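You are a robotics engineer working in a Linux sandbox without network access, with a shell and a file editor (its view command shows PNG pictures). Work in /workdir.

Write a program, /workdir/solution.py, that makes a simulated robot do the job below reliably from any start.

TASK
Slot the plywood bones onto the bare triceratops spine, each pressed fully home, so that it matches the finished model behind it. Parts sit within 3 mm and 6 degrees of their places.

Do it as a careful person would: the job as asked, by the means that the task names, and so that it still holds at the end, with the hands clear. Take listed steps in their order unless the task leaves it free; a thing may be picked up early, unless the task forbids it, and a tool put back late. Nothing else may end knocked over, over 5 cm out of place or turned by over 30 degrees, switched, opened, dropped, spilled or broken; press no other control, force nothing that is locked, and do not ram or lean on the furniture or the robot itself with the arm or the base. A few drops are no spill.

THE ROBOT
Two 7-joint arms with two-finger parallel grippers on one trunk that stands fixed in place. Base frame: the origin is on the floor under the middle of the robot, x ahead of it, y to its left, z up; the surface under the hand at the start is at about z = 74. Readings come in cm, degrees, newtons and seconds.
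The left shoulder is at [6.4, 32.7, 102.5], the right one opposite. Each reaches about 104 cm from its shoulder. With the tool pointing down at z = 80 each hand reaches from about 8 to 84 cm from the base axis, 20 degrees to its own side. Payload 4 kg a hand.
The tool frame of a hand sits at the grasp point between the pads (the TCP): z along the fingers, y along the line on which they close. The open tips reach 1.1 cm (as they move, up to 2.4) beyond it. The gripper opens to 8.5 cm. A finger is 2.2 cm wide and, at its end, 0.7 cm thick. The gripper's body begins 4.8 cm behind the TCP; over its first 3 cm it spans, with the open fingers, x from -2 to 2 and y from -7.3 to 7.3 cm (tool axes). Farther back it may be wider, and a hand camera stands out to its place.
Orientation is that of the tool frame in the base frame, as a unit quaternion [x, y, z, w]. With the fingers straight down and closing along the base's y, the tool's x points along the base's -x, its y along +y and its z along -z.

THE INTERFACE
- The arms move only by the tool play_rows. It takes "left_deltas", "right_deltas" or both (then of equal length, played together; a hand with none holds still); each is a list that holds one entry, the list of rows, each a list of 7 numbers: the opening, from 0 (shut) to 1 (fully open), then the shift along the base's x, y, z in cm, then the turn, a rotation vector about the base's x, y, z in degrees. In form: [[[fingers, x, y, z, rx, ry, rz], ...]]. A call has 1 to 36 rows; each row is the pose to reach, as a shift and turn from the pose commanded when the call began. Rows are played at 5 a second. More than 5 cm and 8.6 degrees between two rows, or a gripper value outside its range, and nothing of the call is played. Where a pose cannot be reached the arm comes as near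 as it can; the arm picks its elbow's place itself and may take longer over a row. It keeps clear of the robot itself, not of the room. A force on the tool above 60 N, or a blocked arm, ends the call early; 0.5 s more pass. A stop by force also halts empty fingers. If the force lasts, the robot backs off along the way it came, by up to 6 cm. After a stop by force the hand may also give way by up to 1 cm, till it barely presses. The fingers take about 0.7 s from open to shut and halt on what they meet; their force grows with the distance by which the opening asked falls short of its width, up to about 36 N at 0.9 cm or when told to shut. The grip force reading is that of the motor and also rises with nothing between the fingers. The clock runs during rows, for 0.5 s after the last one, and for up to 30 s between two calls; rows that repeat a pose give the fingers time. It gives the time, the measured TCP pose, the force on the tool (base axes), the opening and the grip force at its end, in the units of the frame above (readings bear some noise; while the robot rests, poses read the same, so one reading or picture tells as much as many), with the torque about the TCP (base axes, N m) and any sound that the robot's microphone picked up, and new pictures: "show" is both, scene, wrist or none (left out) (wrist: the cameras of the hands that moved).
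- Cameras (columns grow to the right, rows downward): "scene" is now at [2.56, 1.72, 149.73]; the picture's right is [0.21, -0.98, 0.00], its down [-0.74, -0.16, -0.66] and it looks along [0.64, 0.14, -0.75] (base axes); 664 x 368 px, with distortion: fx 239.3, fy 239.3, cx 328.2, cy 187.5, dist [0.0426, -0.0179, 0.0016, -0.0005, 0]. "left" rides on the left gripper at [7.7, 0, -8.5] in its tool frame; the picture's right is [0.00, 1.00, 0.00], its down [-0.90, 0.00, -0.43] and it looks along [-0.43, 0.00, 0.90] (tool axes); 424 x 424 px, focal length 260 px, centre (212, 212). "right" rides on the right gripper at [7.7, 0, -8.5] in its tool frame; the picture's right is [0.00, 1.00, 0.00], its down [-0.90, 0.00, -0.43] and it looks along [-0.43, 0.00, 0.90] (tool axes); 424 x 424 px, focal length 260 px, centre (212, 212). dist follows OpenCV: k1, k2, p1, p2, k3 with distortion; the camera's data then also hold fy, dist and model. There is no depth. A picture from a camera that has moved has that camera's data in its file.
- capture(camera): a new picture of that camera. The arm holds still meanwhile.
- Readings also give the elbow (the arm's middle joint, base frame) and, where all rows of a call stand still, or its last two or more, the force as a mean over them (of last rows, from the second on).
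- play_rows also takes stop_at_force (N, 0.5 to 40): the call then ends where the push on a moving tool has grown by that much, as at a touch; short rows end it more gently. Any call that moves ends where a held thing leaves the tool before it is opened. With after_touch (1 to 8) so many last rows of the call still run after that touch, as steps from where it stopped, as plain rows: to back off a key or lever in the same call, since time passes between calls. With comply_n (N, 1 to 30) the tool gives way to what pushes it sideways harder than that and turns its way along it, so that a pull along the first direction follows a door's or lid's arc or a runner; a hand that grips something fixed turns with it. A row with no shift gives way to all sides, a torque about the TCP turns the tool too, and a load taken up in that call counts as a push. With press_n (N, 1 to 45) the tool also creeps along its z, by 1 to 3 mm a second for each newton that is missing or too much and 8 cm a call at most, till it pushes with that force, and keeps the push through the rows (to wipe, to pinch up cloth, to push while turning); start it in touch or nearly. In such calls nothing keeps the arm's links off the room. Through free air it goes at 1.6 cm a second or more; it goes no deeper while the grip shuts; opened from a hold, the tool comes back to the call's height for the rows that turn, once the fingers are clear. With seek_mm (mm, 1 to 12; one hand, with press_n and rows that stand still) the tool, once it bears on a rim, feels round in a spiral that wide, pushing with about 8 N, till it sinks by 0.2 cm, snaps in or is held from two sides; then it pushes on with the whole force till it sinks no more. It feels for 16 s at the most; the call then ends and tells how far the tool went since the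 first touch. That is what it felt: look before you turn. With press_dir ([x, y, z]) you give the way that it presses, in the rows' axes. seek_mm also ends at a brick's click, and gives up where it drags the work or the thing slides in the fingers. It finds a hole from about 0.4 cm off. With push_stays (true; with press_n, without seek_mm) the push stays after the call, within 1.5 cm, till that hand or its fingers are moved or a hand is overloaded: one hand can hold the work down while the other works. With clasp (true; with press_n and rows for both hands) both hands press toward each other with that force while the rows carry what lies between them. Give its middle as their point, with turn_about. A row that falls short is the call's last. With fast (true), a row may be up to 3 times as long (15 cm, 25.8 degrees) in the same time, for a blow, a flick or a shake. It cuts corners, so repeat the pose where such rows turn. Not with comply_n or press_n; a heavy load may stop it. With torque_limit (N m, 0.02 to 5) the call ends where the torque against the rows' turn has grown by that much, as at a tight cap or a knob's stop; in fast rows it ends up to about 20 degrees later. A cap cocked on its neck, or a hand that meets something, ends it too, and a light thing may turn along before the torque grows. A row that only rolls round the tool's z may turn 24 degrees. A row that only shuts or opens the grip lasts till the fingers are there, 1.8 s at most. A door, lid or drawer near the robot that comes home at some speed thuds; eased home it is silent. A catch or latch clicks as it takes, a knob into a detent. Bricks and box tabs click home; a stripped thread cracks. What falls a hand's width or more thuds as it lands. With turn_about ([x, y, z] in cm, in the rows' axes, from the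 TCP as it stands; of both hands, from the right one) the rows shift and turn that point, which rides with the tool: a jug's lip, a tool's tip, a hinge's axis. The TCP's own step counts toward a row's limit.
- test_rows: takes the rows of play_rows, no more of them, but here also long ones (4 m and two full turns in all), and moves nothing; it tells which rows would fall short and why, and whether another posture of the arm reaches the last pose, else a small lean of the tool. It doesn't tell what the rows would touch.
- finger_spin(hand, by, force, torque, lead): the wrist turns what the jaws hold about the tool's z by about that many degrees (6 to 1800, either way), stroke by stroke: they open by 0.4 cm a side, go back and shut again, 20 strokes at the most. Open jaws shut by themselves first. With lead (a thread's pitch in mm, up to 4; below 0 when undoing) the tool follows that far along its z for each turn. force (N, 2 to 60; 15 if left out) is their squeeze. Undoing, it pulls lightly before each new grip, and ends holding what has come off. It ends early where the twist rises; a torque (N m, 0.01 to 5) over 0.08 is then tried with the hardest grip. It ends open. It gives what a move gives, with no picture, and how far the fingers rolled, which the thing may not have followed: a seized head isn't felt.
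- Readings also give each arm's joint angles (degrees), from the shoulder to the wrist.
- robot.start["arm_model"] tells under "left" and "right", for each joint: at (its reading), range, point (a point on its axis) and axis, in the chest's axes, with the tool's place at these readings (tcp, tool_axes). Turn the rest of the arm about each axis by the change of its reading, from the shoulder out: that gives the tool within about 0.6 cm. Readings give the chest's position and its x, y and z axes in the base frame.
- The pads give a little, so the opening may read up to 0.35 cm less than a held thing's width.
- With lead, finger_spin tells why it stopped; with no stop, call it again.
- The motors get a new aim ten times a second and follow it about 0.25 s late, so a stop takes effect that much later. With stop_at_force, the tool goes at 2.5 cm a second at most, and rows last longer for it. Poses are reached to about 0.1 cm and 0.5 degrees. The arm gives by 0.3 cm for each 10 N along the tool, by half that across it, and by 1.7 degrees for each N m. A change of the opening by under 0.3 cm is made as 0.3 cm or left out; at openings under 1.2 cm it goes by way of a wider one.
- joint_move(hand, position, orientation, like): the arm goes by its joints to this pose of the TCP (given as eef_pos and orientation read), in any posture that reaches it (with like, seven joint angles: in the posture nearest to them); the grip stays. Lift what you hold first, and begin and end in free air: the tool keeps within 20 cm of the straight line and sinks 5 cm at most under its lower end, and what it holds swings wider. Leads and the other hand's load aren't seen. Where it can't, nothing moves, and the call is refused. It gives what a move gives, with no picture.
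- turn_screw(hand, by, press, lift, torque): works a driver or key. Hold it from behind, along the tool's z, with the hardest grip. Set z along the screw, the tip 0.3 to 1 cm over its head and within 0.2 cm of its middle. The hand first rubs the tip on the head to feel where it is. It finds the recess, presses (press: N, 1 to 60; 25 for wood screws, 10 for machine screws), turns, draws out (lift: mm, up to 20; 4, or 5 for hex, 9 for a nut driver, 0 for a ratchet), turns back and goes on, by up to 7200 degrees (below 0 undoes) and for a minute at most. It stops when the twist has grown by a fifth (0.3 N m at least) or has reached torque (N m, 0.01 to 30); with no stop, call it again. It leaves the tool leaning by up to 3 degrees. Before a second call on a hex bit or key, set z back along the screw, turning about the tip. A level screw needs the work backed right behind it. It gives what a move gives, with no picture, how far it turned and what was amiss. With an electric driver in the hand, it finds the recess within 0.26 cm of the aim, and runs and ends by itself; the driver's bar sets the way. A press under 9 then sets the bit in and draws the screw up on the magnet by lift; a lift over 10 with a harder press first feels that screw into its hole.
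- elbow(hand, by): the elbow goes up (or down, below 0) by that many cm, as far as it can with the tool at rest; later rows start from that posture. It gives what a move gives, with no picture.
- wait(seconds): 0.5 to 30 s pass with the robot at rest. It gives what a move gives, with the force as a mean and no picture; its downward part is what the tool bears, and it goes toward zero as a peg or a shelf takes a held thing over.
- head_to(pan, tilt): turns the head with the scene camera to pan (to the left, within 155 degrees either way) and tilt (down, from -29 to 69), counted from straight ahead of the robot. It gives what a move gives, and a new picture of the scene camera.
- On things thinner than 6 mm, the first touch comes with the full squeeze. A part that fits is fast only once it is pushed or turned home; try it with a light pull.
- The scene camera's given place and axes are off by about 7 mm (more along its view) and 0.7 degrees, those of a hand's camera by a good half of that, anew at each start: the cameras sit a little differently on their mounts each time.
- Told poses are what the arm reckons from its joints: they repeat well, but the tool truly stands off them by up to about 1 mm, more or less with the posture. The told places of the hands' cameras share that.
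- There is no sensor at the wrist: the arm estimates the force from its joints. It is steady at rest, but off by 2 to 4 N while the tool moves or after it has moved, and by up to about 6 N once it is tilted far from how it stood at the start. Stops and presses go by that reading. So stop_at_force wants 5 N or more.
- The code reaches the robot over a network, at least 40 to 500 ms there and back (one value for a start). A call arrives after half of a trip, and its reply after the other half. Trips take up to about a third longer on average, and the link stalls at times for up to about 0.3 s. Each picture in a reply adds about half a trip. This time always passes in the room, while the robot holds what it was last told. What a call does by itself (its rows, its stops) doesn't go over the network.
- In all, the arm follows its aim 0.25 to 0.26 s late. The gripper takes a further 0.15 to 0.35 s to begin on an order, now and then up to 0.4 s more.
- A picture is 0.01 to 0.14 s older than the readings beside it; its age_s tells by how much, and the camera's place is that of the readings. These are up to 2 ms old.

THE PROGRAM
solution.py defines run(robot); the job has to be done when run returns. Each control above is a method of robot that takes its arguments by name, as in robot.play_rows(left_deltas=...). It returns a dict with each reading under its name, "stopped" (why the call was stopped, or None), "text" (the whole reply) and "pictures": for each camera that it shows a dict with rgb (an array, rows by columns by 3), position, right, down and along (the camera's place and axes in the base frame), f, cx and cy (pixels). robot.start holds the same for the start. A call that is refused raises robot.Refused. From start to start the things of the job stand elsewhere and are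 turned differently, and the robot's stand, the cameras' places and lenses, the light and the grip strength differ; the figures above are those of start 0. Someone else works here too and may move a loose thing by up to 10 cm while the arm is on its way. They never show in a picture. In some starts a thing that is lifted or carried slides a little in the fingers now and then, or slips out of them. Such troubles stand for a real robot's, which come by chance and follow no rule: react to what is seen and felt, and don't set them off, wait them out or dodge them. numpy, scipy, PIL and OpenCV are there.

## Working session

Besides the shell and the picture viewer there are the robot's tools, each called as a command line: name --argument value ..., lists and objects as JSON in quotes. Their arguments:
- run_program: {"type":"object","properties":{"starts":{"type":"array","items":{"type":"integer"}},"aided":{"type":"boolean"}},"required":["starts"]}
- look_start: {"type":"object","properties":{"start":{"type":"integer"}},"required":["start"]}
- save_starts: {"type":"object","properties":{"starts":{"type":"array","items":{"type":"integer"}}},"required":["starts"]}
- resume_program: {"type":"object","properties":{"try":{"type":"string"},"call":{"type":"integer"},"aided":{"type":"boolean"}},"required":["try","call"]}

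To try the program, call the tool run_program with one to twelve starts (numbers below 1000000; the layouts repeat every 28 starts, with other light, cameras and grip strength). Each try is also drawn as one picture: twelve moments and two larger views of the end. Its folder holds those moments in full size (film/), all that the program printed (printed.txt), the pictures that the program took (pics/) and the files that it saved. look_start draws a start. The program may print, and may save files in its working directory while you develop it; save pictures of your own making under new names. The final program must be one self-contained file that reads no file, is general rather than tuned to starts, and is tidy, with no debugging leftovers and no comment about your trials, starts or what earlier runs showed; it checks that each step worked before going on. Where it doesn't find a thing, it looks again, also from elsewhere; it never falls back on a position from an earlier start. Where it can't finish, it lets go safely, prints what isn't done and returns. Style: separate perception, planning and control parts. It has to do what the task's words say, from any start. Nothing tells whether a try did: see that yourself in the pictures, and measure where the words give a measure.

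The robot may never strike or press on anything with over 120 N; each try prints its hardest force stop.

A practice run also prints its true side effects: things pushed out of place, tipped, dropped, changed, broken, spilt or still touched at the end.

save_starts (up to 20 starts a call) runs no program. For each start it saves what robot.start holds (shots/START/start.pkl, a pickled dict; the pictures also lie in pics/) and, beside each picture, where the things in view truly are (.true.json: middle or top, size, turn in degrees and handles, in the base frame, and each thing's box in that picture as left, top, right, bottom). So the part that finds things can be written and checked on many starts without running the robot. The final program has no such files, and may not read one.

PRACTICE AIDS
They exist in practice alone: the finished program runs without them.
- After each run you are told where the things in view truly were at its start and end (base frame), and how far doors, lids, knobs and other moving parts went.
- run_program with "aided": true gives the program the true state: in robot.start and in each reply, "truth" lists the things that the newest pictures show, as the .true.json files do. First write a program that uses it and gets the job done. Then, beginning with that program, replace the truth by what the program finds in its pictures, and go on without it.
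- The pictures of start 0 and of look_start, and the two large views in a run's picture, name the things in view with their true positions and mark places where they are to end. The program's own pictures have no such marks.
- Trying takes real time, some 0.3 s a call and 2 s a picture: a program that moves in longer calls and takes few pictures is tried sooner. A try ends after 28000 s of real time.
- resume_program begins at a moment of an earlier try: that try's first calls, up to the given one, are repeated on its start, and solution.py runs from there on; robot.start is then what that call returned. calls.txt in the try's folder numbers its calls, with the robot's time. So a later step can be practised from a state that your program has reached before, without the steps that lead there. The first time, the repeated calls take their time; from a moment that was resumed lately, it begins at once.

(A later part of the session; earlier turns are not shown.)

```bash
cd /workdir && cat src/50_control.py src/45_regrasping.py
```

```text
# ======================================================================================
# Control: moving an arm, gripping and pressing
# ======================================================================================

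MOST_ROWS = 36
TOUCH = 8
MOST_PUSH = 50


class Rig:
    """The robot, its latest readings, and whether a snap has been heard since that was last cleared."""

    def __init__(self, robot):
        self.robot, self.reading, self.snapped = robot, dict(robot.start), False

    def call(self, name, **arguments):
        try:
            reply = getattr(self.robot, name)(**arguments)
        except self.robot.Refused as refusal:
            raise Trouble(f"{name} was refused: {refusal}") from refusal
        self.reading.update(reply)
        self.snapped = self.snapped or "snap" in reply["text"]
        return reply


class Arm:
    """One arm. aim is the pose that it was last told, link is where its tool is, and width is that of what it holds."""

    def __init__(self, rig, hand):
        self.rig, self.hand, self.found = rig, hand, True
        self.model = ArmModel(rig.robot.start, hand)
        self.bias, self.gap, self.width = np.zeros(3), FULL_GAP, 0.0
        self.aim = self.tool
        self.link, self.mount = Link(self.aim), Link()
        self.calibrated = False

    def read(self, name):
        return np.array(self.rig.reading[f"{self.hand}_{name}"], float)

    @property
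    def tool(self):
        return pose(self.read("eef_pos") + self.bias, Rotation.from_quat(self.read("orientation")).as_matrix())

    @property
    def shape(self):
        return hand_shape(self.width or self.gap)

    @property
    def holding(self):
        return self.gap == 0 and self.read("finger_gap") > PLY / 2 and self.read("grasp_force") > 10

    def check_hold(self):
        if self.width and not self.holding:
            self.aim = self.tool
            raise Trouble(f"the piece slipped out of the {self.hand} hand")
        if self.width:
            self.width = float(self.read("finger_gap"))

    def picture(self):
        """A picture from the hand's camera, whose told place also gives the tool's pose more finely."""
        picture = self.rig.call("capture", camera=self.hand)["pictures"][self.hand]
        self.check_hold()
        self.link.pose = camera_pose(picture) @ inverse(CAMERA)
        self.bias += 0.4 * (self.link.pose[:3, 3] - self.tool[:3, 3])
        step = 0.35 * deviation(self.aim, self.link.pose)
        self.aim = self.aim @ pose(step[:3], turn(step[3:]))
        return picture

    def play(self, poses, **options):
        """Plays the poses as rows. Tells whether all of them ran."""
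        while poses:
            turns = [turn_vector(tool[:3, :3] @ self.aim[:3, :3].T) for tool in poses[:MOST_ROWS]]
            turns = list(itertools.takewhile(lambda vector: np.linalg.norm(vector) < 150, turns))
            rows = [np.r_[self.gap / FULL_GAP, tool[:3, 3] - self.aim[:3, 3], vector].tolist()
                    for tool, vector in zip(poses, turns)]
            reply = self.rig.call("play_rows", **{f"{self.hand}_deltas": [rows]}, **options)
            self.link.pose = self.tool
            self.aim, poses = self.tool if reply["stopped"] else poses[len(rows) - 1], poses[len(rows):]
            self.check_hold()
            if reply["stopped"]:
                return False
        return True

    def follow(self, legs, stride=4.0, **options):
        """Follows paths one after another, pausing at the corners. Tells whether it arrived."""
        poses = []
        for leg in legs:
            poses += thinned(poses[-1] if poses else self.aim, leg, stride) + leg[-1:]
        self.play(poses + poses[-1:], **options)
        if poses and np.any(np.array(separation(self.tool, poses[-1])) > (0.4, 2.0)):
            self.aim = self.tool
            return False
        return True

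    def line(self, *goals):
        """Straight paths through these poses."""
        return [line_path(self.model, start, goal, np.zeros(3)) for start, goal in zip((self.aim, *goals), goals)]

    def feel(self, legs, force=TOUCH):
        """Follows paths slowly, stopping at a touch. Tells whether it arrived."""
        return self.follow(legs, 0.8, stop_at_force=force)

    def open(self, gap):
        self.gap, self.width = gap, 0.0
        self.play([self.aim] * 2)

    def grasp(self, width=PLY):
        """Shuts the fingers. Tells whether they hold something of about that width."""
        self.open(0)
        if self.holding and -0.25 * width - 0.1 < self.read("finger_gap") - width < 0.1 * width + 0.2:
            self.width = float(self.read("finger_gap"))
        return self.width > 0

    def unwind(self, goal, posture):
        """Goes by the joints to a pose, in that posture. Tells whether it could."""
        try:
            self.rig.call("joint_move", hand=self.hand, position=goal[:3, 3].tolist(), like=list(posture),
                          orientation=Rotation.from_matrix(goal[:3, :3]).as_quat().tolist())
        except Trouble:
            return False
        self.aim = self.link.pose = self.tool
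        return True

    def raise_elbow(self):
        """Brings the elbow back up if it has swung aside."""
        sunk = self.model.elbow(self.aim)[2] - self.read("elbow")[2]
        if sunk > 6:
            self.rig.call("elbow", hand=self.hand, by=float(sunk - 1))
            self.link.pose = self.tool
            self.check_hold()

    def press(self, home):
        """Goes down to a pose and pushes harder and harder there, giving way sideways, until something snaps.

        Tells whether it got near that pose.
        """
        idle = self.read("contact_force")
        self.follow(self.line(shifted(home, UP * (self.aim[2, 3] - home[2, 3])), home), 0.3, stop_at_force=TOUCH)
        if self.tool[2, 3] > home[2, 3] + 0.5:
            return False
        for _ in range(10):
            force = self.read("contact_force") - idle
            step = np.r_[np.clip(0.03 * force[:2], -0.2, 0.2), -0.5]
            if (self.rig.snapped or force[2] > MOST_PUSH - 3 or self.tool[2, 3] < home[2, 3] - 0.5
                    or not self.play([shifted(self.aim, step * share) for share in (0.5, 1)])):
                break
        self.relax()
        return True

    def relax(self):
        """Takes the push off without moving what is held."""
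        self.play(self.line(self.tool)[0])
# ======================================================================================
# Planning for a piece that lies loose: picking it up and passing it from hand to hand
# ======================================================================================

PLATE_NORMAL = np.array([0.0, 1.0, 0.0])
PAD_HALF = 1.1
HAND_OVER_COST = 1.5
STAND_OFF = 14


class Grasp:
    """The tool's pose in a piece's frame, the width between the pads, and the gap that goes round it."""

    def __init__(self, tool, width=PLY, weakness=0.0):
        self.tool, self.width, self.weakness = tool, width, weakness
        self.gap = min(width + PICK_GAP - PLY, FULL_GAP)


def held_grasp(piece):
    """The grasp with which a piece is held now."""
    return Grasp(inverse(piece.link.pose), piece.carrier.width if piece.carrier.width > 1.5 * PLY else PLY)


def tool_at(tip, forward, closing, width):
    return pose(tip - tip_reach(width) * forward, np.array([np.cross(closing, forward), closing, forward]).T)


def edge_contact(along, aside, half):
    """Where pads of that half width meet an outline from both sides, and how badly they sit."""
    def extremes(width):
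        return np.array([along[np.abs(aside) < width].min(), along[np.abs(aside) < width].max()])

    ends = extremes(half)
    touches = [aside[(np.abs(aside) < half) & (np.abs(along - end) < 0.07)] for end in ends]
    skew = max(max(map(min, touches)) - min(map(max, touches)), 0) / (ends[1] - ends[0] + 0.1)
    slope = np.abs(extremes(half + 0.4) - ends).max() / 0.4
    flaw = 3 * skew + 2 * slope + 0.4 * max(1 - max(map(np.ptp, touches)), 0)
    return ends, flaw if skew < 0.25 and slope < 0.45 else np.inf


def edge_grasps(contact, closing, width, flaw, leans):
    """Grasps of two edges from either face. beyond is how far the tips pass the far face."""
    for normal, lean, beyond in itertools.product((PLATE_NORMAL, -PLATE_NORMAL), leans, (1.0, 0.4, 0, -0.2)):
        sideways, sine, cosine = np.cross(closing, normal), np.sin(np.radians(lean)), np.cos(np.radians(lean))
        tip = (contact + (PLY / 2 + beyond - PAD_HALF * abs(sine)) * normal
               + PAD_HALF * cosine * np.clip(lean / 30, -1, 1) * sideways)
        weakness = flaw + (lean / (30 + 40 * max(beyond, 0))) ** 2 + 0.2 * (beyond < 0.2) + 0.8 * (beyond < 0)
        yield Grasp(tool_at(tip, cosine * normal + sine * sideways, closing, width), width, weakness)


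@functools.cache
def all_grasps(kind):
    """Ways to hold a piece by its faces from any side, or by two edges."""
    plate, grasps = SHAPES[kind], []
    border = np.linspace(plate.border, np.roll(plate.border, -1, 0), 3, endpoint=False).reshape(-1, 2)
    for angle in range(0, 360, 10):
        way = turn(PLATE_NORMAL * angle) @ UP
        side = np.cross(PLATE_NORMAL, way)
        along, across = border @ way[::2], border @ side[::2]
        for offset in np.arange(across.min() + 0.3, across.max() - 0.2, 0.5):
            (ends, flaw), (narrow_ends, narrow_flaw) = (edge_contact(along, across - offset, half) for half in (PAD_HALF, 0.4))
            for depth in (1.2, 2.2, 3.3) * (angle % 20 == 0):
                tool = tool_at(offset * side + (ends[0] + depth) * way, way, PLATE_NORMAL, PLY)
                area = pad_area(plate, tool)
                grasps += [Grasp(tool @ pose(yaw=roll), PLY, 2 * max(1 - area / 3.5, 0) ** 2) for roll in (0, 180) if area > 1]
            if flaw < np.inf and 2 * PLY < ends[1] - ends[0] < FULL_GAP - 1.2:
                may_lean = narrow_flaw < np.inf and np.abs(narrow_ends - ends).max() < 0.2
                grasps += edge_grasps(offset * side + ends.mean() * way, way, ends[1] - ends[0],
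                                      flaw + abs(offset - plate.dots.mean(0) @ side) / 10, range(-60, 61, 15) if may_lean else [0])
    return grasps


def seat_cost(world, arm, piece, grasp, seat):
    """How hard it is for an arm to bring a piece into that seat with that grasp; infinite if it can't."""
    local = transform(inverse(grasp.tool), piece.plate.dots)
    pads = piece.plate.dots[(np.abs(local[:, 0]) < PAD_HALF) & (np.abs(local[:, 2] - tip_reach(PLY) + 1.9) < 1.9)]
    area, tilt = len(pads) * DOT_SPACING ** 2, np.degrees(np.arccos(np.clip(-grasp.tool[2, 2], -1, 1)))
    if grasp.width > PLY or tilt > 55 or area < 0.5:
        return np.inf
    lever = abs(pads[:, 0].mean() - SLOT_ENDS[piece.kind][0]) - (1.5 if piece.kind in CARRIERS else 0.2)
    seated = world.spine.link.pose @ seat
    strain = work_strain(arm.model, seated @ grasp.tool, LOW_HOVER)
    if (lever > (2.5 if piece.kind in CARRIERS else 1.0) or strain == np.inf
            or hand_shape(RELEASE_GAP).clearance(grasp.tool, surrounding_cloud(surroundings(world.group(world.spine), seated))) < 0
            or not has_room(world, seated @ grasp.tool, world.spine, 0.3, piece)):
        return np.inf
    return strain + (tilt / 22) ** 2 + tilt / 60 + 0.5 * max(lever, 0) + 3 * max(1 - area / 3, 0) ** 2


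def best_seat(world, arm, piece, grasp, seat):
    """(cost, pose) of the easiest among the poses that fill a seat."""
    return min(((seat_cost(world, arm, piece, grasp, end), end) for end in equivalents(piece.kind, seat)), key=by_first)


def seating_grasps(world, arm, piece, seat):
    """Grasps with which an arm can seat a piece, as (cost, grasp); the best first."""
    arounds = [surrounding_cloud(surroundings(world.group(world.spine), world.spine.link.pose @ end))
               for end in equivalents(piece.kind, seat)]
    rated = []
    for tilt, side in itertools.product(range(-45, 46, 5), (1, -1)):
        roomy = (Grasp(tool) for _, tool in face_grasps(piece.kind, tilt, side)
                 if min(hand_shape(RELEASE_GAP).clearance(tool, around) for around in arounds) > 0.28)
        rated += [(best_seat(world, arm, piece, grasp, seat)[0], grasp) for grasp in itertools.islice(roomy, 1)]
    return sorted((entry for entry in rated if entry[0] < np.inf), key=by_first)


def hands_fit(given, taken, margin=0.6):
    """Whether one hand can come and take a piece, and the other then let go and leave."""
    if given.tool[:3, 2] @ taken.tool[:3, 2] > 0.85 - margin / 2:
        return False
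    for back, (moving, still) in itertools.product((0, 2, 4.5), ((taken, given), (given, taken))):
        tool = moving.tool @ pose((0, 0, -back))
        for gap in (moving.gap, moving.width)[:2 - bool(back)]:
            if hand_shape(still.width).clearance(still.tool, transform(tool, hand_shape(gap).cloud)) < margin:
                return False
    return True


def meeting(world, holds):
    """(strain, pose of the piece) at which the two (arm, grasp) can both hold it."""
    (_, left), (_, right) = sorted(holds, key=lambda hold: HANDS.index(hold[0].hand))
    across = unit(right.tool[:3, 2] - left.tool[:3, 2])
    forward = left.tool[:3, 2] + right.tool[:3, 2]
    forward = unit(forward if np.linalg.norm(forward) > 0.1 else np.cross(across, (1, 2, 3)))
    own = pose((left.tool[:3, 3] + right.tool[:3, 3]) / 2, np.array([forward, across, np.cross(forward, across)]).T)
    ahead = np.clip(world.table_top[:, 0].min() + 24, 46, 54)
    best = np.inf, None
    for pitch, roll, yaw in itertools.product(range(-180, 180, 20), (0, -20, 20), (0, -25, 25)):
        frame = pose((ahead, 0, 0), turn(UP * yaw) @ turn((roll, 0, 0)) @ turn((0, pitch, 0))) @ inverse(own)
        if max((frame @ grasp.tool)[2, 2] for _, grasp in holds) < 0.2:
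            lowest = min(-9, *(hand_shape(grasp.gap).lowest(frame @ grasp.tool) for _, grasp in holds))
            frame = shifted(frame, UP * (CEILING + 0.5 - lowest))
            strain = (abs(roll) + abs(yaw)) / 200
            for (arm, grasp), back in itertools.product(holds, (0, STAND_OFF)):
                strain += arm.model.strain(frame @ grasp.tool @ pose((0, 0, -back))) / 2 if strain < best[0] else 0
            if strain < best[0]:
                best = strain, frame
    return best


def stand_offs(taker, piece, grasp):
    """Poses from which a hand sees a piece that it is to take over: one from aside, if any, and one from behind."""
    giver, behind = piece.carrier, piece.pose @ grasp.tool @ pose((0, 0, -STAND_OFF))
    aside = [turned_about(behind, behind[:3, 0] * angle, piece.middle) for angle in (40, -40, 25, -25)]
    rated = [(taker.model.strain(tool) + index // 2, tool) for index, tool in enumerate(aside)
             if taker.shape.lowest(tool) > CEILING - 3 and giver.shape.clearance(giver.aim, transform(tool, taker.shape.cloud)) > 2.5]
    return [tool for strain, tool in sorted(rated, key=by_first)[:1] if strain < np.inf] + [behind]


class Relay:
    """Finds the hand-overs after which some hand can seat a piece."""

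    def __init__(self, world, arms, piece, seat):
        self.world, self.piece, self.seat = world, piece, seat
        self.other = dict(zip(arms, arms[::-1]))
        self.finals = {arm: seating_grasps(world, arm, piece, seat) for arm in arms}

    def cheapest(self, arm, held, options, limit):
        """Of the options (cost, grasp) for the other hand, the cheapest that it can take over."""
        best, tried = (limit, None, None), 0
        for cost, grasp in options:
            if cost + HAND_OVER_COST >= best[0] - 0.3 or tried == 6:
                break
            if hands_fit(held, grasp):
                strain, frame = meeting(self.world, ((arm, held), (self.other[arm], grasp)))
                best, tried = min(best, (cost + HAND_OVER_COST + strain, grasp, frame), key=by_first), tried + 1
        return best

    def between(self, arm, held, limit):
        """Options (cost, grasp) with which the other hand can hold a piece while this one takes it anew."""
        finals = [grasp for _, grasp in self.finals[arm][:4]]
        ways = np.array([finals[0].tool[:3, 2], held.tool[:3, 2]])
        opposed = sorted(all_grasps(self.piece.kind), key=lambda grasp: grasp.weakness + (ways @ grasp.tool[:3, 2] + 0.2).clip(0).sum())
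        usable = (grasp for grasp in opposed[:600:3] if hands_fit(held, grasp) and any(hands_fit(grasp, final) for final in finals))
        return sorted(((grasp.weakness + self.cheapest(self.other[arm], grasp, self.finals[arm], limit)[0], grasp)
                       for grasp in itertools.islice(usable, 6)), key=by_first)

    def plan(self, arm, held, limit=IMPOSSIBLE, twice=True):
        """(cost, grasp for the other hand, where they meet); no grasp where this hand is to keep the piece."""
        best = min(best_seat(self.world, arm, self.piece, held, self.seat)[0], limit), None, None
        best = min(best, self.cheapest(arm, held, self.finals[self.other[arm]], best[0]), key=by_first)
        if twice and self.finals[arm] and best[0] > self.finals[arm][0][0] + 2 * HAND_OVER_COST + 1.5:
            best = min(best, self.cheapest(arm, held, self.between(arm, held, best[0]), best[0]), key=by_first)
        return best


def sweep(shift, height):
    """The shifts along a move and a rise after it."""
    return np.vstack([np.linspace(0, shift, int(np.linalg.norm(shift) / 0.4) + 2),
                      np.linspace(shift, shift + UP * height, int(height / 0.4) + 2)])


class Clutter:
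    """What stands around a loose piece."""

    def __init__(self, world, piece):
        self.world, self.piece, self.own = world, piece, cloud([piece])
        ground = world.ground()
        plywood, blocks = cloud([body for body in world.bodies() if body not in ground + [piece]]), cloud(ground)
        self.plywood, self.blocks = (points[np.linalg.norm(points - piece.middle, axis=1) < 38] for points in (plywood, blocks))
        self.rise = min(self.plywood[:, 2].max(initial=piece.middle[2] + 3), CEILING) - self.own[:, 2].min()

    def clear(self, gap, tool, shifts, also=()):
        """Whether the hand touches nothing at these shifts from a pose; its tips may rest on the ground."""
        shape = hand_shape(gap)
        if self.world.above_ground(transform(tool, shape.corners) + shifts[:, None, None]).min() < -0.06:
            return False
        return all(shape.clearance(shifted(tool, shift), points) > margin
                   for shift in shifts for points, margin in ((self.plywood, 0.2), (self.blocks, -0.06), *also))

    def passable(self, arm, gap, tool, shift, also=()):
        """Whether the hand can go from a pose by a shift, and then up and away."""
        return (work_strain(arm.model, shifted(tool, shift), 3) < np.inf
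                and self.clear(gap, tool, sweep(shift, self.rise + 2)[::2], also))

    def entry(self, arm, gap, tool, also=()):
        """The shift back from a pose at which the hand can come down to it, or None."""
        return next((shift for shift in np.outer((2.5, 0, 5, 9), -tool[:3, 2]) if self.passable(arm, gap, tool, shift, also)), None)

    def friction(self, shifts):
        """How hard the piece rubs on things while it goes by these shifts."""
        middle = self.piece.middle + shifts[-1] / 2
        near = self.plywood[np.linalg.norm((self.plywood - middle)[:, :2], axis=1) < 6 + np.linalg.norm(shifts[-1, :2]) / 2]
        room = self.piece.plate.distances(transform(inverse(self.piece.pose), near - shifts[:, None])).min(1, initial=1)
        room = np.minimum(room, self.world.above_ground(self.own[::4] + shifts[:, None]).min(1))
        return 3 * np.clip(min(room[0], 0) - 0.06 - room, 0, None).sum() + np.clip(0.3 - room, 0, 0.3).sum() / 10

    def exits(self):
        """Moves that free the piece for a rise, as (cost, shift); the best first."""
        ways = [turn(UP * side) @ (np.cos(slope), 0, np.sin(slope)) for side in range(0, 360, 20) for slope in (0.1, 0.5, 1.0)]
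        ways += [sign * axis for axis in self.piece.pose[:3, :3].T for sign in (1, -1) if sign * axis[2] > 0.05]
        shifts = [np.zeros(3)] + [way * length for way in ways for length in (1.5, 3, 5.5, 9)]
        return sorted(((self.friction(sweep(shift, self.rise)) + np.linalg.norm(shift) / 15, shift) for shift in shifts), key=by_first)


class Approach:
    """A way to get at a piece: the tool comes down at the shift entry from its pose, and leaves by the shift leave."""

    def __init__(self, arm, grasp, tool, entry, leave, cost):
        self.arm, self.grasp, self.tool, self.entry, self.leave, self.cost = arm, grasp, tool, entry, leave, cost


def repeats(tool, failed):
    """How many of the failed tool poses are much like this one."""
    return sum(np.all(np.array(separation(tool, old)) < (1.5, 25)) for old in failed)


def plan_pickup(world, arms, piece, seat, failed):
    """The best way to lift a loose piece so that it can be seated, or None. failed are tool poses to shun."""
    clutter, relay, frame = Clutter(world, piece), Relay(world, arms, piece, seat), piece.pose
    exits, candidates = [entry for entry in clutter.exits() if entry[0] < 4], []
    for arm in arms:
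        onward = HAND_OVER_COST + min((cost for cost, _ in relay.finals[relay.other[arm]]), default=4.5)
        for cost, grasp in relay.finals[arm] + [(grasp.weakness + onward, grasp) for grasp in all_grasps(piece.kind)]:
            tool = frame @ grasp.tool
            if tool[2, 2] < -0.3 and hand_shape(grasp.width).lowest(tool) > TABLE_HEIGHT - 0.06:
                own = work_strain(arm.model, tool, 3) + 1 + tool[2, 2] + 3 * repeats(tool, failed)
                candidates.append((own + cost, own, arm, grasp, tool))
    best, tried = None, 0
    for hope, own, arm, grasp, tool in sorted(candidates, key=by_first):
        limit = best.cost if best else IMPOSSIBLE
        if hope > limit - 0.5 or tried == 12:
            break
        if not all(clutter.clear(gap, tool, np.zeros((1, 3))) for gap in (grasp.gap, grasp.width)):
            continue
        entry = clutter.entry(arm, grasp.gap, tool, [(clutter.own, 0.3)])
        ways = exits[:5] + [(cost, shift) for cost, shift in exits[5:] if unit(shift) @ tool[:3, 2] < -0.75][:5]
        leave = entry is not None and next((way for way in ways if clutter.passable(arm, grasp.width, tool, way[1])), None)
        if leave:
            tried, cost = tried + 1, own + grasp.weakness + leave[0]
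            cost += relay.plan(arm, grasp, limit - cost, twice=tried < 4 or not best)[0]
            if cost < limit - 1e-6:
                best = Approach(arm, grasp, tool, entry, leave[1], cost)
    return best


def touches(clutter, arms, options):
    """Those of the options (cost, tool) in which the shut fingers fit, as (cost, arm, tool)."""
    for cost, tool in options:
        strains = {arm: work_strain(arm.model, tool, 2) for arm in arms}
        if min(strains.values()) < np.inf and clutter.clear(0, tool, np.zeros((1, 3))):
            yield from ((cost + strain, arm, tool) for arm, strain in strains.items() if strain < np.inf)


def plan_touch(clutter, rated, shift):
    """The cheapest of the touches to which the hand can come, and from which it can go by a shift; or None."""
    for cost, arm, tool in sorted(rated, key=by_first)[:150]:
        if clutter.clear(0, tool, sweep(shift, 0)[::2]):
            entry = clutter.entry(arm, 0, shifted(tool, UP), [(clutter.own, 0.3)])
            if entry is not None and clutter.passable(arm, 0, shifted(tool, UP + shift), entry):
                return Approach(arm, None, tool, entry, shift, cost)
    return None


def plan_push(world, arm, piece):
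    """A way to press on a piece that stands in its slot, straight over the slot, or None."""
    clutter, border, x = Clutter(world, piece), piece.plate.border, SLOT_ENDS[piece.kind][0]
    top = transform(piece.pose, (x, 0, border[np.abs(border[:, 0] - x) < 0.3, 1].max()))
    options = [((lean / 20) ** 2, pose(top - tip_reach(0) * axes[:, 2], axes)) for lean, axes in leaning_axes((10, 20, 30, 40), 30)]
    return plan_touch(clutter, touches(clutter, [arm], options), np.zeros(3))


def upper_spots(points):
    """A few places, well apart, on the upper side of a cloud."""
    spots = []
    for point, near in zip(points, cKDTree(points[:, :2]).query_ball_point(points[:, :2], 0.7)):
        spot = points[near][points[near, 2] > point[2] - 0.25].mean(0)
        if points[near, 2].max() < point[2] + 0.15 and all(np.linalg.norm(spot - old) > 1.6 for old in spots):
            spots.append(spot)
    return spots


def plan_drag(world, arms, piece, failed):
    """A way to draw a loose piece into the open with a fingertip on it, or None. failed are tool poses to shun."""
    clutter, options = Clutter(world, piece), []
    things = cKDTree(np.vstack([clutter.plywood, piece.middle + 50])[:, :2])
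    corners = np.array([(x, y, tip_reach(0)) for x in (-PAD_HALF, PAD_HALF) for y in (-0.7, 0.7)])
    for spot, (lean, axes) in itertools.product(upper_spots(clutter.own), leaning_axes((12, 30, 50), 20)):
        tips = corners @ axes.T
        tool = pose(spot - np.average(tips, 0, np.exp(-5 * tips[:, 2])), axes)
        options.append(((lean / 50) ** 2 + 3 * repeats(tool, failed), tool))
    rated = list(touches(clutter, arms, options))

    def hindrance(shift):
        return 0.4 * clutter.friction(sweep(shift, 0)) - things.query((clutter.own + shift)[:, :2])[0].clip(0, 4).mean()

    shifts = [length * turn(UP * side)[:, 0] for side in range(0, 360, 20) for length in (3, 5.5, 8)]
    for shift in sorted(shifts, key=hindrance)[:20]:
        leading = [(cost + (piece.middle - transform(tool, UP * tip_reach(0))) @ unit(shift) / 2, arm, tool)
                   for cost, arm, tool in rated]
        plan = plan_touch(clutter, leading, shift)
        if plan:
            return plan
    return None


def in_slot(world, piece, seat):
    """The pose that fills a seat and just over which the piece stands, or None."""
    for end in equivalents(piece.kind, seat):
        off = deviation(*(frame @ pose(slot_end(piece.kind)) for frame in (world.spine.link.pose @ end, piece.pose)))
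        if np.linalg.norm(off[:2]) < 0.3 and off[2] < 1 and np.linalg.norm(off[3:]) < 5:
            return end
    return None


def free_place(world, arm, piece):
    """A tool pose at which a held piece touches the table, well away from everything else."""
    things = cKDTree(cloud([body for body in world.bodies() if body is not piece])[:, :2])
    spots = lattice((30, -50, TABLE_HEIGHT), (70, 50, TABLE_HEIGHT), 4).reshape(-1, 3)
    room = np.minimum(things.query(spots[:, :2])[0], world.inside_table(spots) - 3)
    tools = [pose(spot + UP * load_points(world, arm)[:, 2].max(), tool_axes(arm.model.heading(spot))) for spot in spots]
    return min(zip(room, tools), key=lambda entry: work_strain(arm.model, entry[1], 15) - min(entry[0], 15))[1]
```

```bash
cd /workdir && cat src/35_estimation.py src/20_kit.py
```

```text
SURE, FAIR = 0.5, 0.38
STANDING = (2, 2, 0.06, 0.1, 0.1, 5)
MOUNT_PLAY = (0.4, 0.4, 0.7, 0.5, 0.5, 0.5)
ARM_PLAY = (0.04, 0.04, 0.04, 0.07, 0.07, 0.07)
PAIR_PLAY = (0.12, 0.12, 0.12, 0.15, 0.15, 0.15)
GRIP_PLAY = (0.6, 0.08, 0.6, 0.5, 8, 0.5)
SEAT_PLAY = (0.05, 0.05, 0.05, 0.7, 0.7, 0.7)
LOOSE_PLAY = (1, 1, 1, 15, 15, 15)
# How a piece may have slid between the pads: along its x and z, and about its normal.
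SLIDES = ((0, 0, 0), (0, -1, 0), (0, 0, 14), (0, 0, -14), (1.2, 0, 0), (-1.2, 0, 0))


def best_fit(scenes, freedom, guesses, rate, reaches=WIDE_STEPS):
    """Fits from one guess ({link: pose}) after another and keeps the best fit, if it is a fair one."""
    for view, _ in scenes:
        view.slack.pose = np.eye(4)
    before = {link: link.pose for link in freedom}
    best, kept = FAIR, before
    for guess in guesses:
        for link in freedom:
            link.pose = guess.get(link, before[link])
        rating = rate(fit(scenes, freedom, reaches))
        if rating > best:
            best, kept = rating, {link: link.pose for link in freedom}
        for link in freedom:
            link.pose = kept[link]
        if best > SURE:
            break
    return kept is not before


def board_support(found, group, view=None):
    """A board counts as seen only if both its wood and its plywood are."""
    plywood = support(found, group[1:], view) if len(group) > 1 else 1
    return np.sqrt(support(found, group[:1], view) * plywood)


def table_outline(view):
    """The corners (x, y) of the table's top, from a picture of all of it."""
    xs, ys = np.arange(10.0, 135), np.arange(-95.0, 96)
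    grid = np.stack(np.broadcast_arrays(xs[:, None], ys, TABLE_HEIGHT), -1)
    plain = (view.sample(view.likeness("grey"), grid) > 0) & (np.abs(view.sample(view.shade[..., 2], grid)) < 0.55)
    _, parts = cv2.connectedComponents(cv2.morphologyEx(plain.astype(np.uint8), cv2.MORPH_OPEN, np.ones((5, 5))))
    middle = parts[30:75, 60:130]
    rows, columns = np.nonzero(parts == np.bincount(middle[middle > 0], minlength=1).argmax())
    return cv2.convexHull(np.c_[xs[rows], ys[columns]].astype(np.float32))[:, 0]


def can_stand(world, board, place):
    """Whether a pose is on the table, clear of the other boards, and not yet ruled out."""
    if any(separation(place, old)[0] < 6 for old in board.not_at):
        return False
    core = transform(place, 0.8 * board.fixed[0].plate.cloud * (1, 1, 0) + UP)
    return board is world.model or (world.inside_table(place[:3, 3]) > 7 and all(
        other.fixed[0].distances(core).min() > 0 for other in world.boards if other.found))


def survey(world, view, least):
    """Finds roughly where the boards stand, in a picture of the whole table. least is the lowest score that counts."""
    if world.table_top is None:
        world.table_top = table_outline(view)
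    low, high = world.table_top.min(0), world.table_top.max(0)
    for board in [world.spine, *world.holders, world.model]:
        group = world.group(board)
        if not board.found:
            area = ((high[0] - 40, low[1] + 9), high + (5, -9)) if board is world.model else (low + 7, (88, high[1] - 9))
            for score, place in search(view, colour_samples(group, board.link.pose), board.height, *area, 1.0, 25):
                if score > least and can_stand(world, board, place):
                    board.link.pose, board.found = place, True
                    break
        if board.found:
            view.hide([transform(body.pose, body.plate.points) for body in group], 1)


def board_guesses(world, board, view):
    """Where a board was, and then where the colours suggest that it is now."""
    was = board.link.pose
    samples = colour_samples(world.group(board), was)
    yield {board.link: was}
    for _, place in search(view, samples, board.height, was[:2, 3] - 13, was[:2, 3] + 13, 0.5, 3):
        yield {board.link: place}
        if board not in world.holders:
            yield {board.link: place @ pose((2 * BASE_OFFSET, 0, 0), yaw=180)}


def locate(world, board, view, play):
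    """Measures where a board stands, if the view shows it."""
    group = world.group(board)
    board.level()
    was = board.link.pose
    seen = best_fit([(view, group)], {board.link: STANDING, view.slack: play}, board_guesses(world, board, view),
                    lambda found: board_support(found, group))
    if seen and (board.origin is None or separation(was, board.link.pose)[0] > 2):
        board.origin = board.link.pose
    return seen


def calibrate(world, mount, sightings):
    """Measures a camera's mount from (view, board) pairs in which the boards stood still."""
    scenes = [(view, world.group(board)) for view, board in sightings]
    freedom = {mount: MOUNT_PLAY, **{board.link: STANDING for _, board in sightings},
               **{view.slack: ARM_PLAY for view, _ in sightings}}
    return best_fit(scenes, freedom, [{}], lambda found: min(board_support(found, group, view) for view, group in scenes))


def rib_evidence(world, view):
    """For each order of the ribs, how well the finished model in this view bears it out."""
    evidence = {}
    for ribs in itertools.permutations(RIBS):
        world.dress_model(ribs)
        found = match(view, world.model.fixed, 2)
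        evidence[ribs] = sum((edges.agreement() - 0.4).sum() for edges in found)
    return evidence


def gauge(world, piece, own, other):
    """Measures the spine and a piece held over it, with the holding hand's camera and the other's."""
    spine, mounted = world.group(world.spine), world.on(world.spine)
    world.spine.level()
    for bone in mounted:
        bone.link.pose = bone.seat
    freedom = {world.spine.link: STANDING, piece.link: GRIP_PLAY, other.slack: PAIR_PLAY,
               **{bone.link: SEAT_PLAY for bone in mounted}}
    guesses = [{piece.link: piece.link.pose @ pose((x, 0, z), turn((0, angle, 0)))} for x, z, angle in SLIDES]
    return best_fit([(view, spine + [piece]) for view in (own, other)], freedom, guesses,
                    lambda found: min(board_support(found, spine), 1.2 * support(found, [piece])))


def gauge_held(world, piece, views, by_faces):
    """Measures how a piece lies in a hand. The first view is that hand's own."""
    freedom = {piece.link: GRIP_PLAY if by_faces else LOOSE_PLAY, **{view.slack: PAIR_PLAY for view in views[1:]}}
    guesses = [{piece.link: piece.link.pose @ pose((x, 0, z), turn((0, angle, 0)))} for x, z, angle in SLIDES]
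    return best_fit([(view.around(piece.middle, 8), world.bodies()) for view in views], freedom, guesses,
                    lambda found: support(found, [piece]))


def gauge_seated(world, piece, view):
    """Measures how a released piece sits on the spine."""
    spine = world.group(world.spine)
    freedom = {world.spine.link: STANDING, piece.link: (0.1, 0.1, 0.6, 1, 4, 1), view.slack: PAIR_PLAY}
    guesses = [{piece.link: shifted(piece.link.pose, UP * height)} for height in (0, 1.2)]
    return best_fit([(view, spine)], freedom, guesses,
                    lambda found: min(board_support(found, spine), 1.2 * support(found, [piece])))
# ======================================================================================
# The kit: shapes of its pieces, how they stand in their holders and how they join
# ======================================================================================

TABLE_HEIGHT = 74.0
PLINTH_HEIGHT = 9.0
PLY = 0.6
HOLDER_FLOOR = 0.7
HOLDER_DEPTH = 1.1
JOINT_OVERLAP = 2.3


def bone(slot_top, flank, colour):
    """A symmetric bone: the slot at its middle, one flank, and the tab on top."""
    slot = [(0, slot_top + 0.05), (0.33, slot_top + 0.05), (0.33, slot_top - 0.77), (0.48, slot_top - 1.03)]
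    tab = [(0.78, slot_top + 1.72), (0.69, slot_top + 3.12), (0, slot_top + 3.31)]
    return Plate(mirrored(slot + flank + tab), PLY, colour)


GIRDLE = [(1.24, 0.93), (2.21, 0.02), (4.5, 0.02), (4.5, 2.0), (3.95, 2.0), (3.83, 1.7), (3.83, 0.99),
          (3.18, 0.99), (3.18, 1.72), (3.05, 2.0), (2.6, 2.0)]
SHAPES = {
    "hip bone": bone(2.0, GIRDLE + [(1.89, 3.43)], "brown"),
    "shoulder bone": bone(2.0, GIRDLE + [(1.26, 3.45)], "yellow"),
    "short rib": bone(2.2, [(0.85, 1.29), (1.16, 1.53), (1.41, 1.36), (1.45, 0.89), (1.32, 0.44), (1.1, 0.18),
                            (1.21, 0), (1.67, 0), (2.02, 0.5), (2.26, 1.26), (2.23, 2.2), (2.01, 2.91),
                            (1.51, 3.46)], "pale"),
    "middle rib": bone(3.6, [(0.88, 2.72), (1.46, 2.93), (1.72, 2.72), (1.86, 1.97), (1.8, 0.99), (1.52, 0.16),
                             (1.62, 0), (2.08, 0), (2.35, 0.7), (2.62, 1.65), (2.66, 2.7), (2.6, 3.5),
                             (2.36, 4.22), (1.93, 4.67)], "pale"),
    "long rib": bone(5.2, [(0.99, 4.36), (1.62, 4.53), (1.94, 4.31), (2.12, 3.5), (2.15, 1.99), (2.02, 0.87),
                           (1.81, 0.18), (1.92, 0), (2.38, 0), (2.64, 0.9), (2.89, 2.18), (2.97, 3.77),
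                           (2.89, 4.93), (2.61, 5.76), (2.19, 6.22)], "pale"),
    "frill": Plate(mirrored([(0, 1.15), (0.33, 1.15), (0.33, 0.27), (0.46, 0), (1.38, 0), (2.58, 1.28), (2.49, 2.18),
                             (2.98, 2.9), (2.5, 3.61), (2.59, 4.5), (1.82, 4.87), (1.51, 5.66), (0.67, 5.61),
                             (0, 6.08)]), PLY, "orange"),
    "foreleg": Plate([(-2.25, 6.09), (-1.43, 5.96), (-1.27, 6.23), (-1.27, 7.2), (-0.61, 7.2), (-0.61, 6.22),
                      (-0.5, 6.0), (-0.29, 5.97), (-0.43, 3.31), (-0.06, 1.32), (-0.34, 0), (2.27, 0), (2.16, 0.51),
                      (1.1, 1.01), (1.04, 3.38), (1.44, 5.76), (1.25, 7.24), (1.03, 8.18), (0.5, 8.87),
                      (-0.36, 9.15), (-1.22, 9.04), (-1.91, 8.53), (-2.29, 7.71)], PLY, "blue"),
    "hind leg": Plate([(2.35, 6.41), (2.45, 7.88), (2.17, 8.83), (1.44, 9.48), (0.32, 9.82), (-0.88, 9.6),
                       (-1.65, 9.05), (-2.08, 8.13), (-2.34, 6.26), (-1.95, 3.53), (-2.35, 1.04), (-2.49, -0.05),
                       (0.39, -0.05), (0.36, 0.35), (-0.91, 0.86), (-0.3, 3.62), (0.33, 6.36), (0.44, 6.36),
                       (0.55, 6.62), (0.55, 7.67), (1.22, 7.67), (1.22, 6.6), (1.35, 6.32)], PLY, "green"),
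}
RIBS = ("short rib", "middle rib", "long rib")

# Where (x, z) each piece meets the floor of the slot that takes it, and those floors.
SLOT_ENDS = {"hip bone": (0, 2.0), "shoulder bone": (0, 2.0), "short rib": (0, 2.2), "middle rib": (0, 3.6),
             "long rib": (0, 5.2), "frill": (0, 1.1), "foreleg": (-0.94, 7.17), "hind leg": (0.89, 7.64)}
SPINE_SLOTS = [(-7.0, 11.48), (-4.2, 11.57), (-1.4, 11.56), (1.4, 11.27), (4.2, 10.98), (7.6, 10.19)]
LEG_SLOT = (3.5, 1.05)
CARRIERS = {"hind leg": ("hip bone", 0), "foreleg": ("shoulder bone", 4)}


def spine_outline():
    back = np.array([(-16.3, 7.96), (-12.6, 10.32), (-10.53, 11.59), (-9.09, 12.3), (-7.5, 12.58), (-5.51, 12.72),
                     (-2.75, 12.79), (0, 12.66), (2.76, 12.33), (5.93, 11.75), (8.1, 11.34)])
    corners = [tuple(p) for p in back if min(abs(p[0] - x) for x, _ in SPINE_SLOTS) > 0.55]
    for (x, floor), side in itertools.product(SPINE_SLOTS, (-1, 1)):
        top = np.interp(x + side * 0.48, *back.T)
        corners += [(x + side * 0.48, top), (x + side * 0.321, top - 0.27), (x + side * 0.32, floor - 0.02)]
    head = [(9.63, 11.48), (10.31, 11.88), (13.05, 13.56), (13.17, 13.47), (11.02, 10.96), (12.63, 9.97),
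            (13.85, 11.1), (13.74, 9.35), (14.94, 8.15), (14.83, 6.94), (13.89, 7.65), (12.35, 7.65), (13.91, 6.98),
            (13.42, 6.45), (10.19, 6.95), (9.05, 8.3), (8.23, 8.83)]
    belly = [(5.36, 9.47), (2.67, 9.92), (-0.08, 10.26), (-2.57, 10.39), (-5.59, 10.29), (-8.07, 10.08),
             (-10.16, 9.64), (-12.58, 8.71), (-16.27, 7.52)]
    return sorted(corners) + head + belly


BASE_OFFSET = -0.5
POST = block(0.44, 0.44, 7.4, "brown")
STAND = [(block(30, 14, 2.6, "wood"), (BASE_OFFSET, 0, 0)), (Plate(spine_outline(), PLY, "pale"), (0, 0, 0)),
         (POST, (-5.6, 0, 2.6)), (POST, (2.8, 0, 2.6))]
BOARDS = {"bone holder": [(block(19, 11.6, 1.8, "wood"), (0, 0, 0))],
          "leg holder": [(block(16, 7.8, 1.8, "wood"), (0, 0, 0))],
          "spine": STAND, "finished model": STAND}
STOCK = {"bone holder": [("hip bone", 4.0, 4.4), ("shoulder bone", 4.0, 0), ("frill", 4.5, -4.4),
                         ("long rib", -5.5, 4.4), ("middle rib", -4.8, 0), ("short rib", -4.8, -4.4)],
         "leg holder": [("hind leg", 4, 2.5), ("hind leg", -4, 2.5), ("foreleg", 4, -2.5), ("foreleg", -4, -2.5)]}


def slot_end(kind):
    x, z = SLOT_ENDS[kind]
    return np.array([x, 0, z], float)


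def seat_on_spine(kind, slot):
    """The pose, in the spine's frame, of a bone that is home in that slot."""
    x, floor = SPINE_SLOTS[slot]
    return pose((x, 0, floor), yaw=90) @ pose(-slot_end(kind))


def seat_of_leg(kind, side):
    """The pose, in the spine's frame, of a leg that is home on that side."""
    carrier = seat_on_spine(*CARRIERS[kind])
    return pose(transform(carrier, (side * LEG_SLOT[0], 0, LEG_SLOT[1])) - slot_end(kind))


def seats(ribs):
    """Every piece's kind and seat, in an order that leaves the fingers room."""
    return ([(kind, seat_on_spine(kind, slot)) for kind, slot in CARRIERS.values()]
            + [(kind, seat_of_leg(kind, side)) for kind in CARRIERS for side in (1, -1)]
            + [(kind, seat_on_spine(kind, slot)) for kind, slot in [*zip(ribs, (1, 2, 3)), ("frill", 5)]])


def equivalents(kind, frame):
    """The poses in which a piece looks the same as at this one."""
    return [frame] if kind in CARRIERS else [frame, frame @ pose(yaw=180)]


class Body:
    """A plate that hangs on a chain of links."""

    def __init__(self, plate, chain):
        self.plate, self.chain = plate, chain

    @property
    def pose(self):
        return composed(self.chain)

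    @property
    def middle(self):
        return transform(self.pose, self.plate.middle)

    def distances(self, points):
        """How far points lie outside the box around the plate."""
        local = transform(inverse(self.pose), points)
        return np.maximum(self.plate.low - local, local - self.plate.high).max(-1)


class Piece(Body):
    """A bone or leg. Its last link is its pose in whatever carries it."""

    def __init__(self, kind, carrier, frame):
        super().__init__(SHAPES[kind], [])
        self.kind, self.link, self.carrier, self.seat = kind, Link(), None, None
        self.first_place = Body(self.plate, [carrier.link, Link(frame)])
        self.put(carrier, frame)

    def put(self, carrier, frame):
        self.carrier, self.link.pose = carrier, np.array(frame)
        self.chain = [carrier.link, self.link]

    def pass_to(self, carrier):
        """Leaves the piece where it is, with another carrier and no plan for its seat."""
        self.put(carrier, inverse(carrier.link.pose) @ self.pose)
        self.seat = None


class Board:
    """A holder, a stand or the table, with what is fixed to it. origin is where it belongs."""

    def __init__(self, name, height=TABLE_HEIGHT):
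        self.name, self.height, self.link = name, height, Link()
        self.found, self.origin, self.not_at = False, None, []
        self.fixed = [Body(plate, [self.link, Link(pose(at))]) for plate, at in BOARDS.get(name, [])]

    def level(self):
        now = self.link.pose
        self.link.pose = pose((now[0, 3], now[1, 3], self.height), yaw=bearing(now[:, 0]))


class World:
    """What the robot believes to be where. A lost piece is carried by nowhere, at its last known pose."""

    def __init__(self):
        self.table, self.nowhere, self.table_top = Board("table"), Board("nowhere"), None
        self.table.found = True
        self.holders = [Board(name) for name in STOCK]
        self.spine = Board("spine")
        self.model = Board("finished model", TABLE_HEIGHT + PLINTH_HEIGHT)
        self.boards = [*self.holders, self.spine, self.model]
        self.plinth = Body(block(29, 37, PLINTH_HEIGHT, "grey"),
                           [self.model.link, Link(pose((BASE_OFFSET, 0, -PLINTH_HEIGHT), yaw=115))])
        self.pieces = [Piece(kind, holder, pose((x, y, HOLDER_FLOOR)))
                       for holder in self.holders for kind, x, y in STOCK[holder.name]]
        self.dress_model(RIBS)

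    def dress_model(self, ribs):
        self.model.fixed[len(STAND):] = [Piece(kind, self.model, seat) for kind, seat in seats(ribs)]

    def inside_table(self, points):
        """How far points lie within the edges of the table."""
        sides = ConvexHull(self.table_top).equations
        return -(points[..., :2] @ sides[:, :2].T + sides[:, 2]).max(-1)

    def ground(self):
        """The solid blocks on the table."""
        return [self.plinth] + [board.fixed[0] for board in self.boards]

    def above_ground(self, points):
        """How far points lie outside the table and the blocks on it."""
        return np.min([points[..., 2] - TABLE_HEIGHT] + [body.distances(points) for body in self.ground()], 0)

    def on(self, carrier):
        return [piece for piece in self.pieces if piece.carrier is carrier]

    def group(self, board):
        return board.fixed + self.on(board)

    def bodies(self):
        fixed = [body for board in self.boards if board.found for body in board.fixed]
        return [self.plinth] * self.model.found + fixed + [piece for piece in self.pieces if piece.carrier.found]
```

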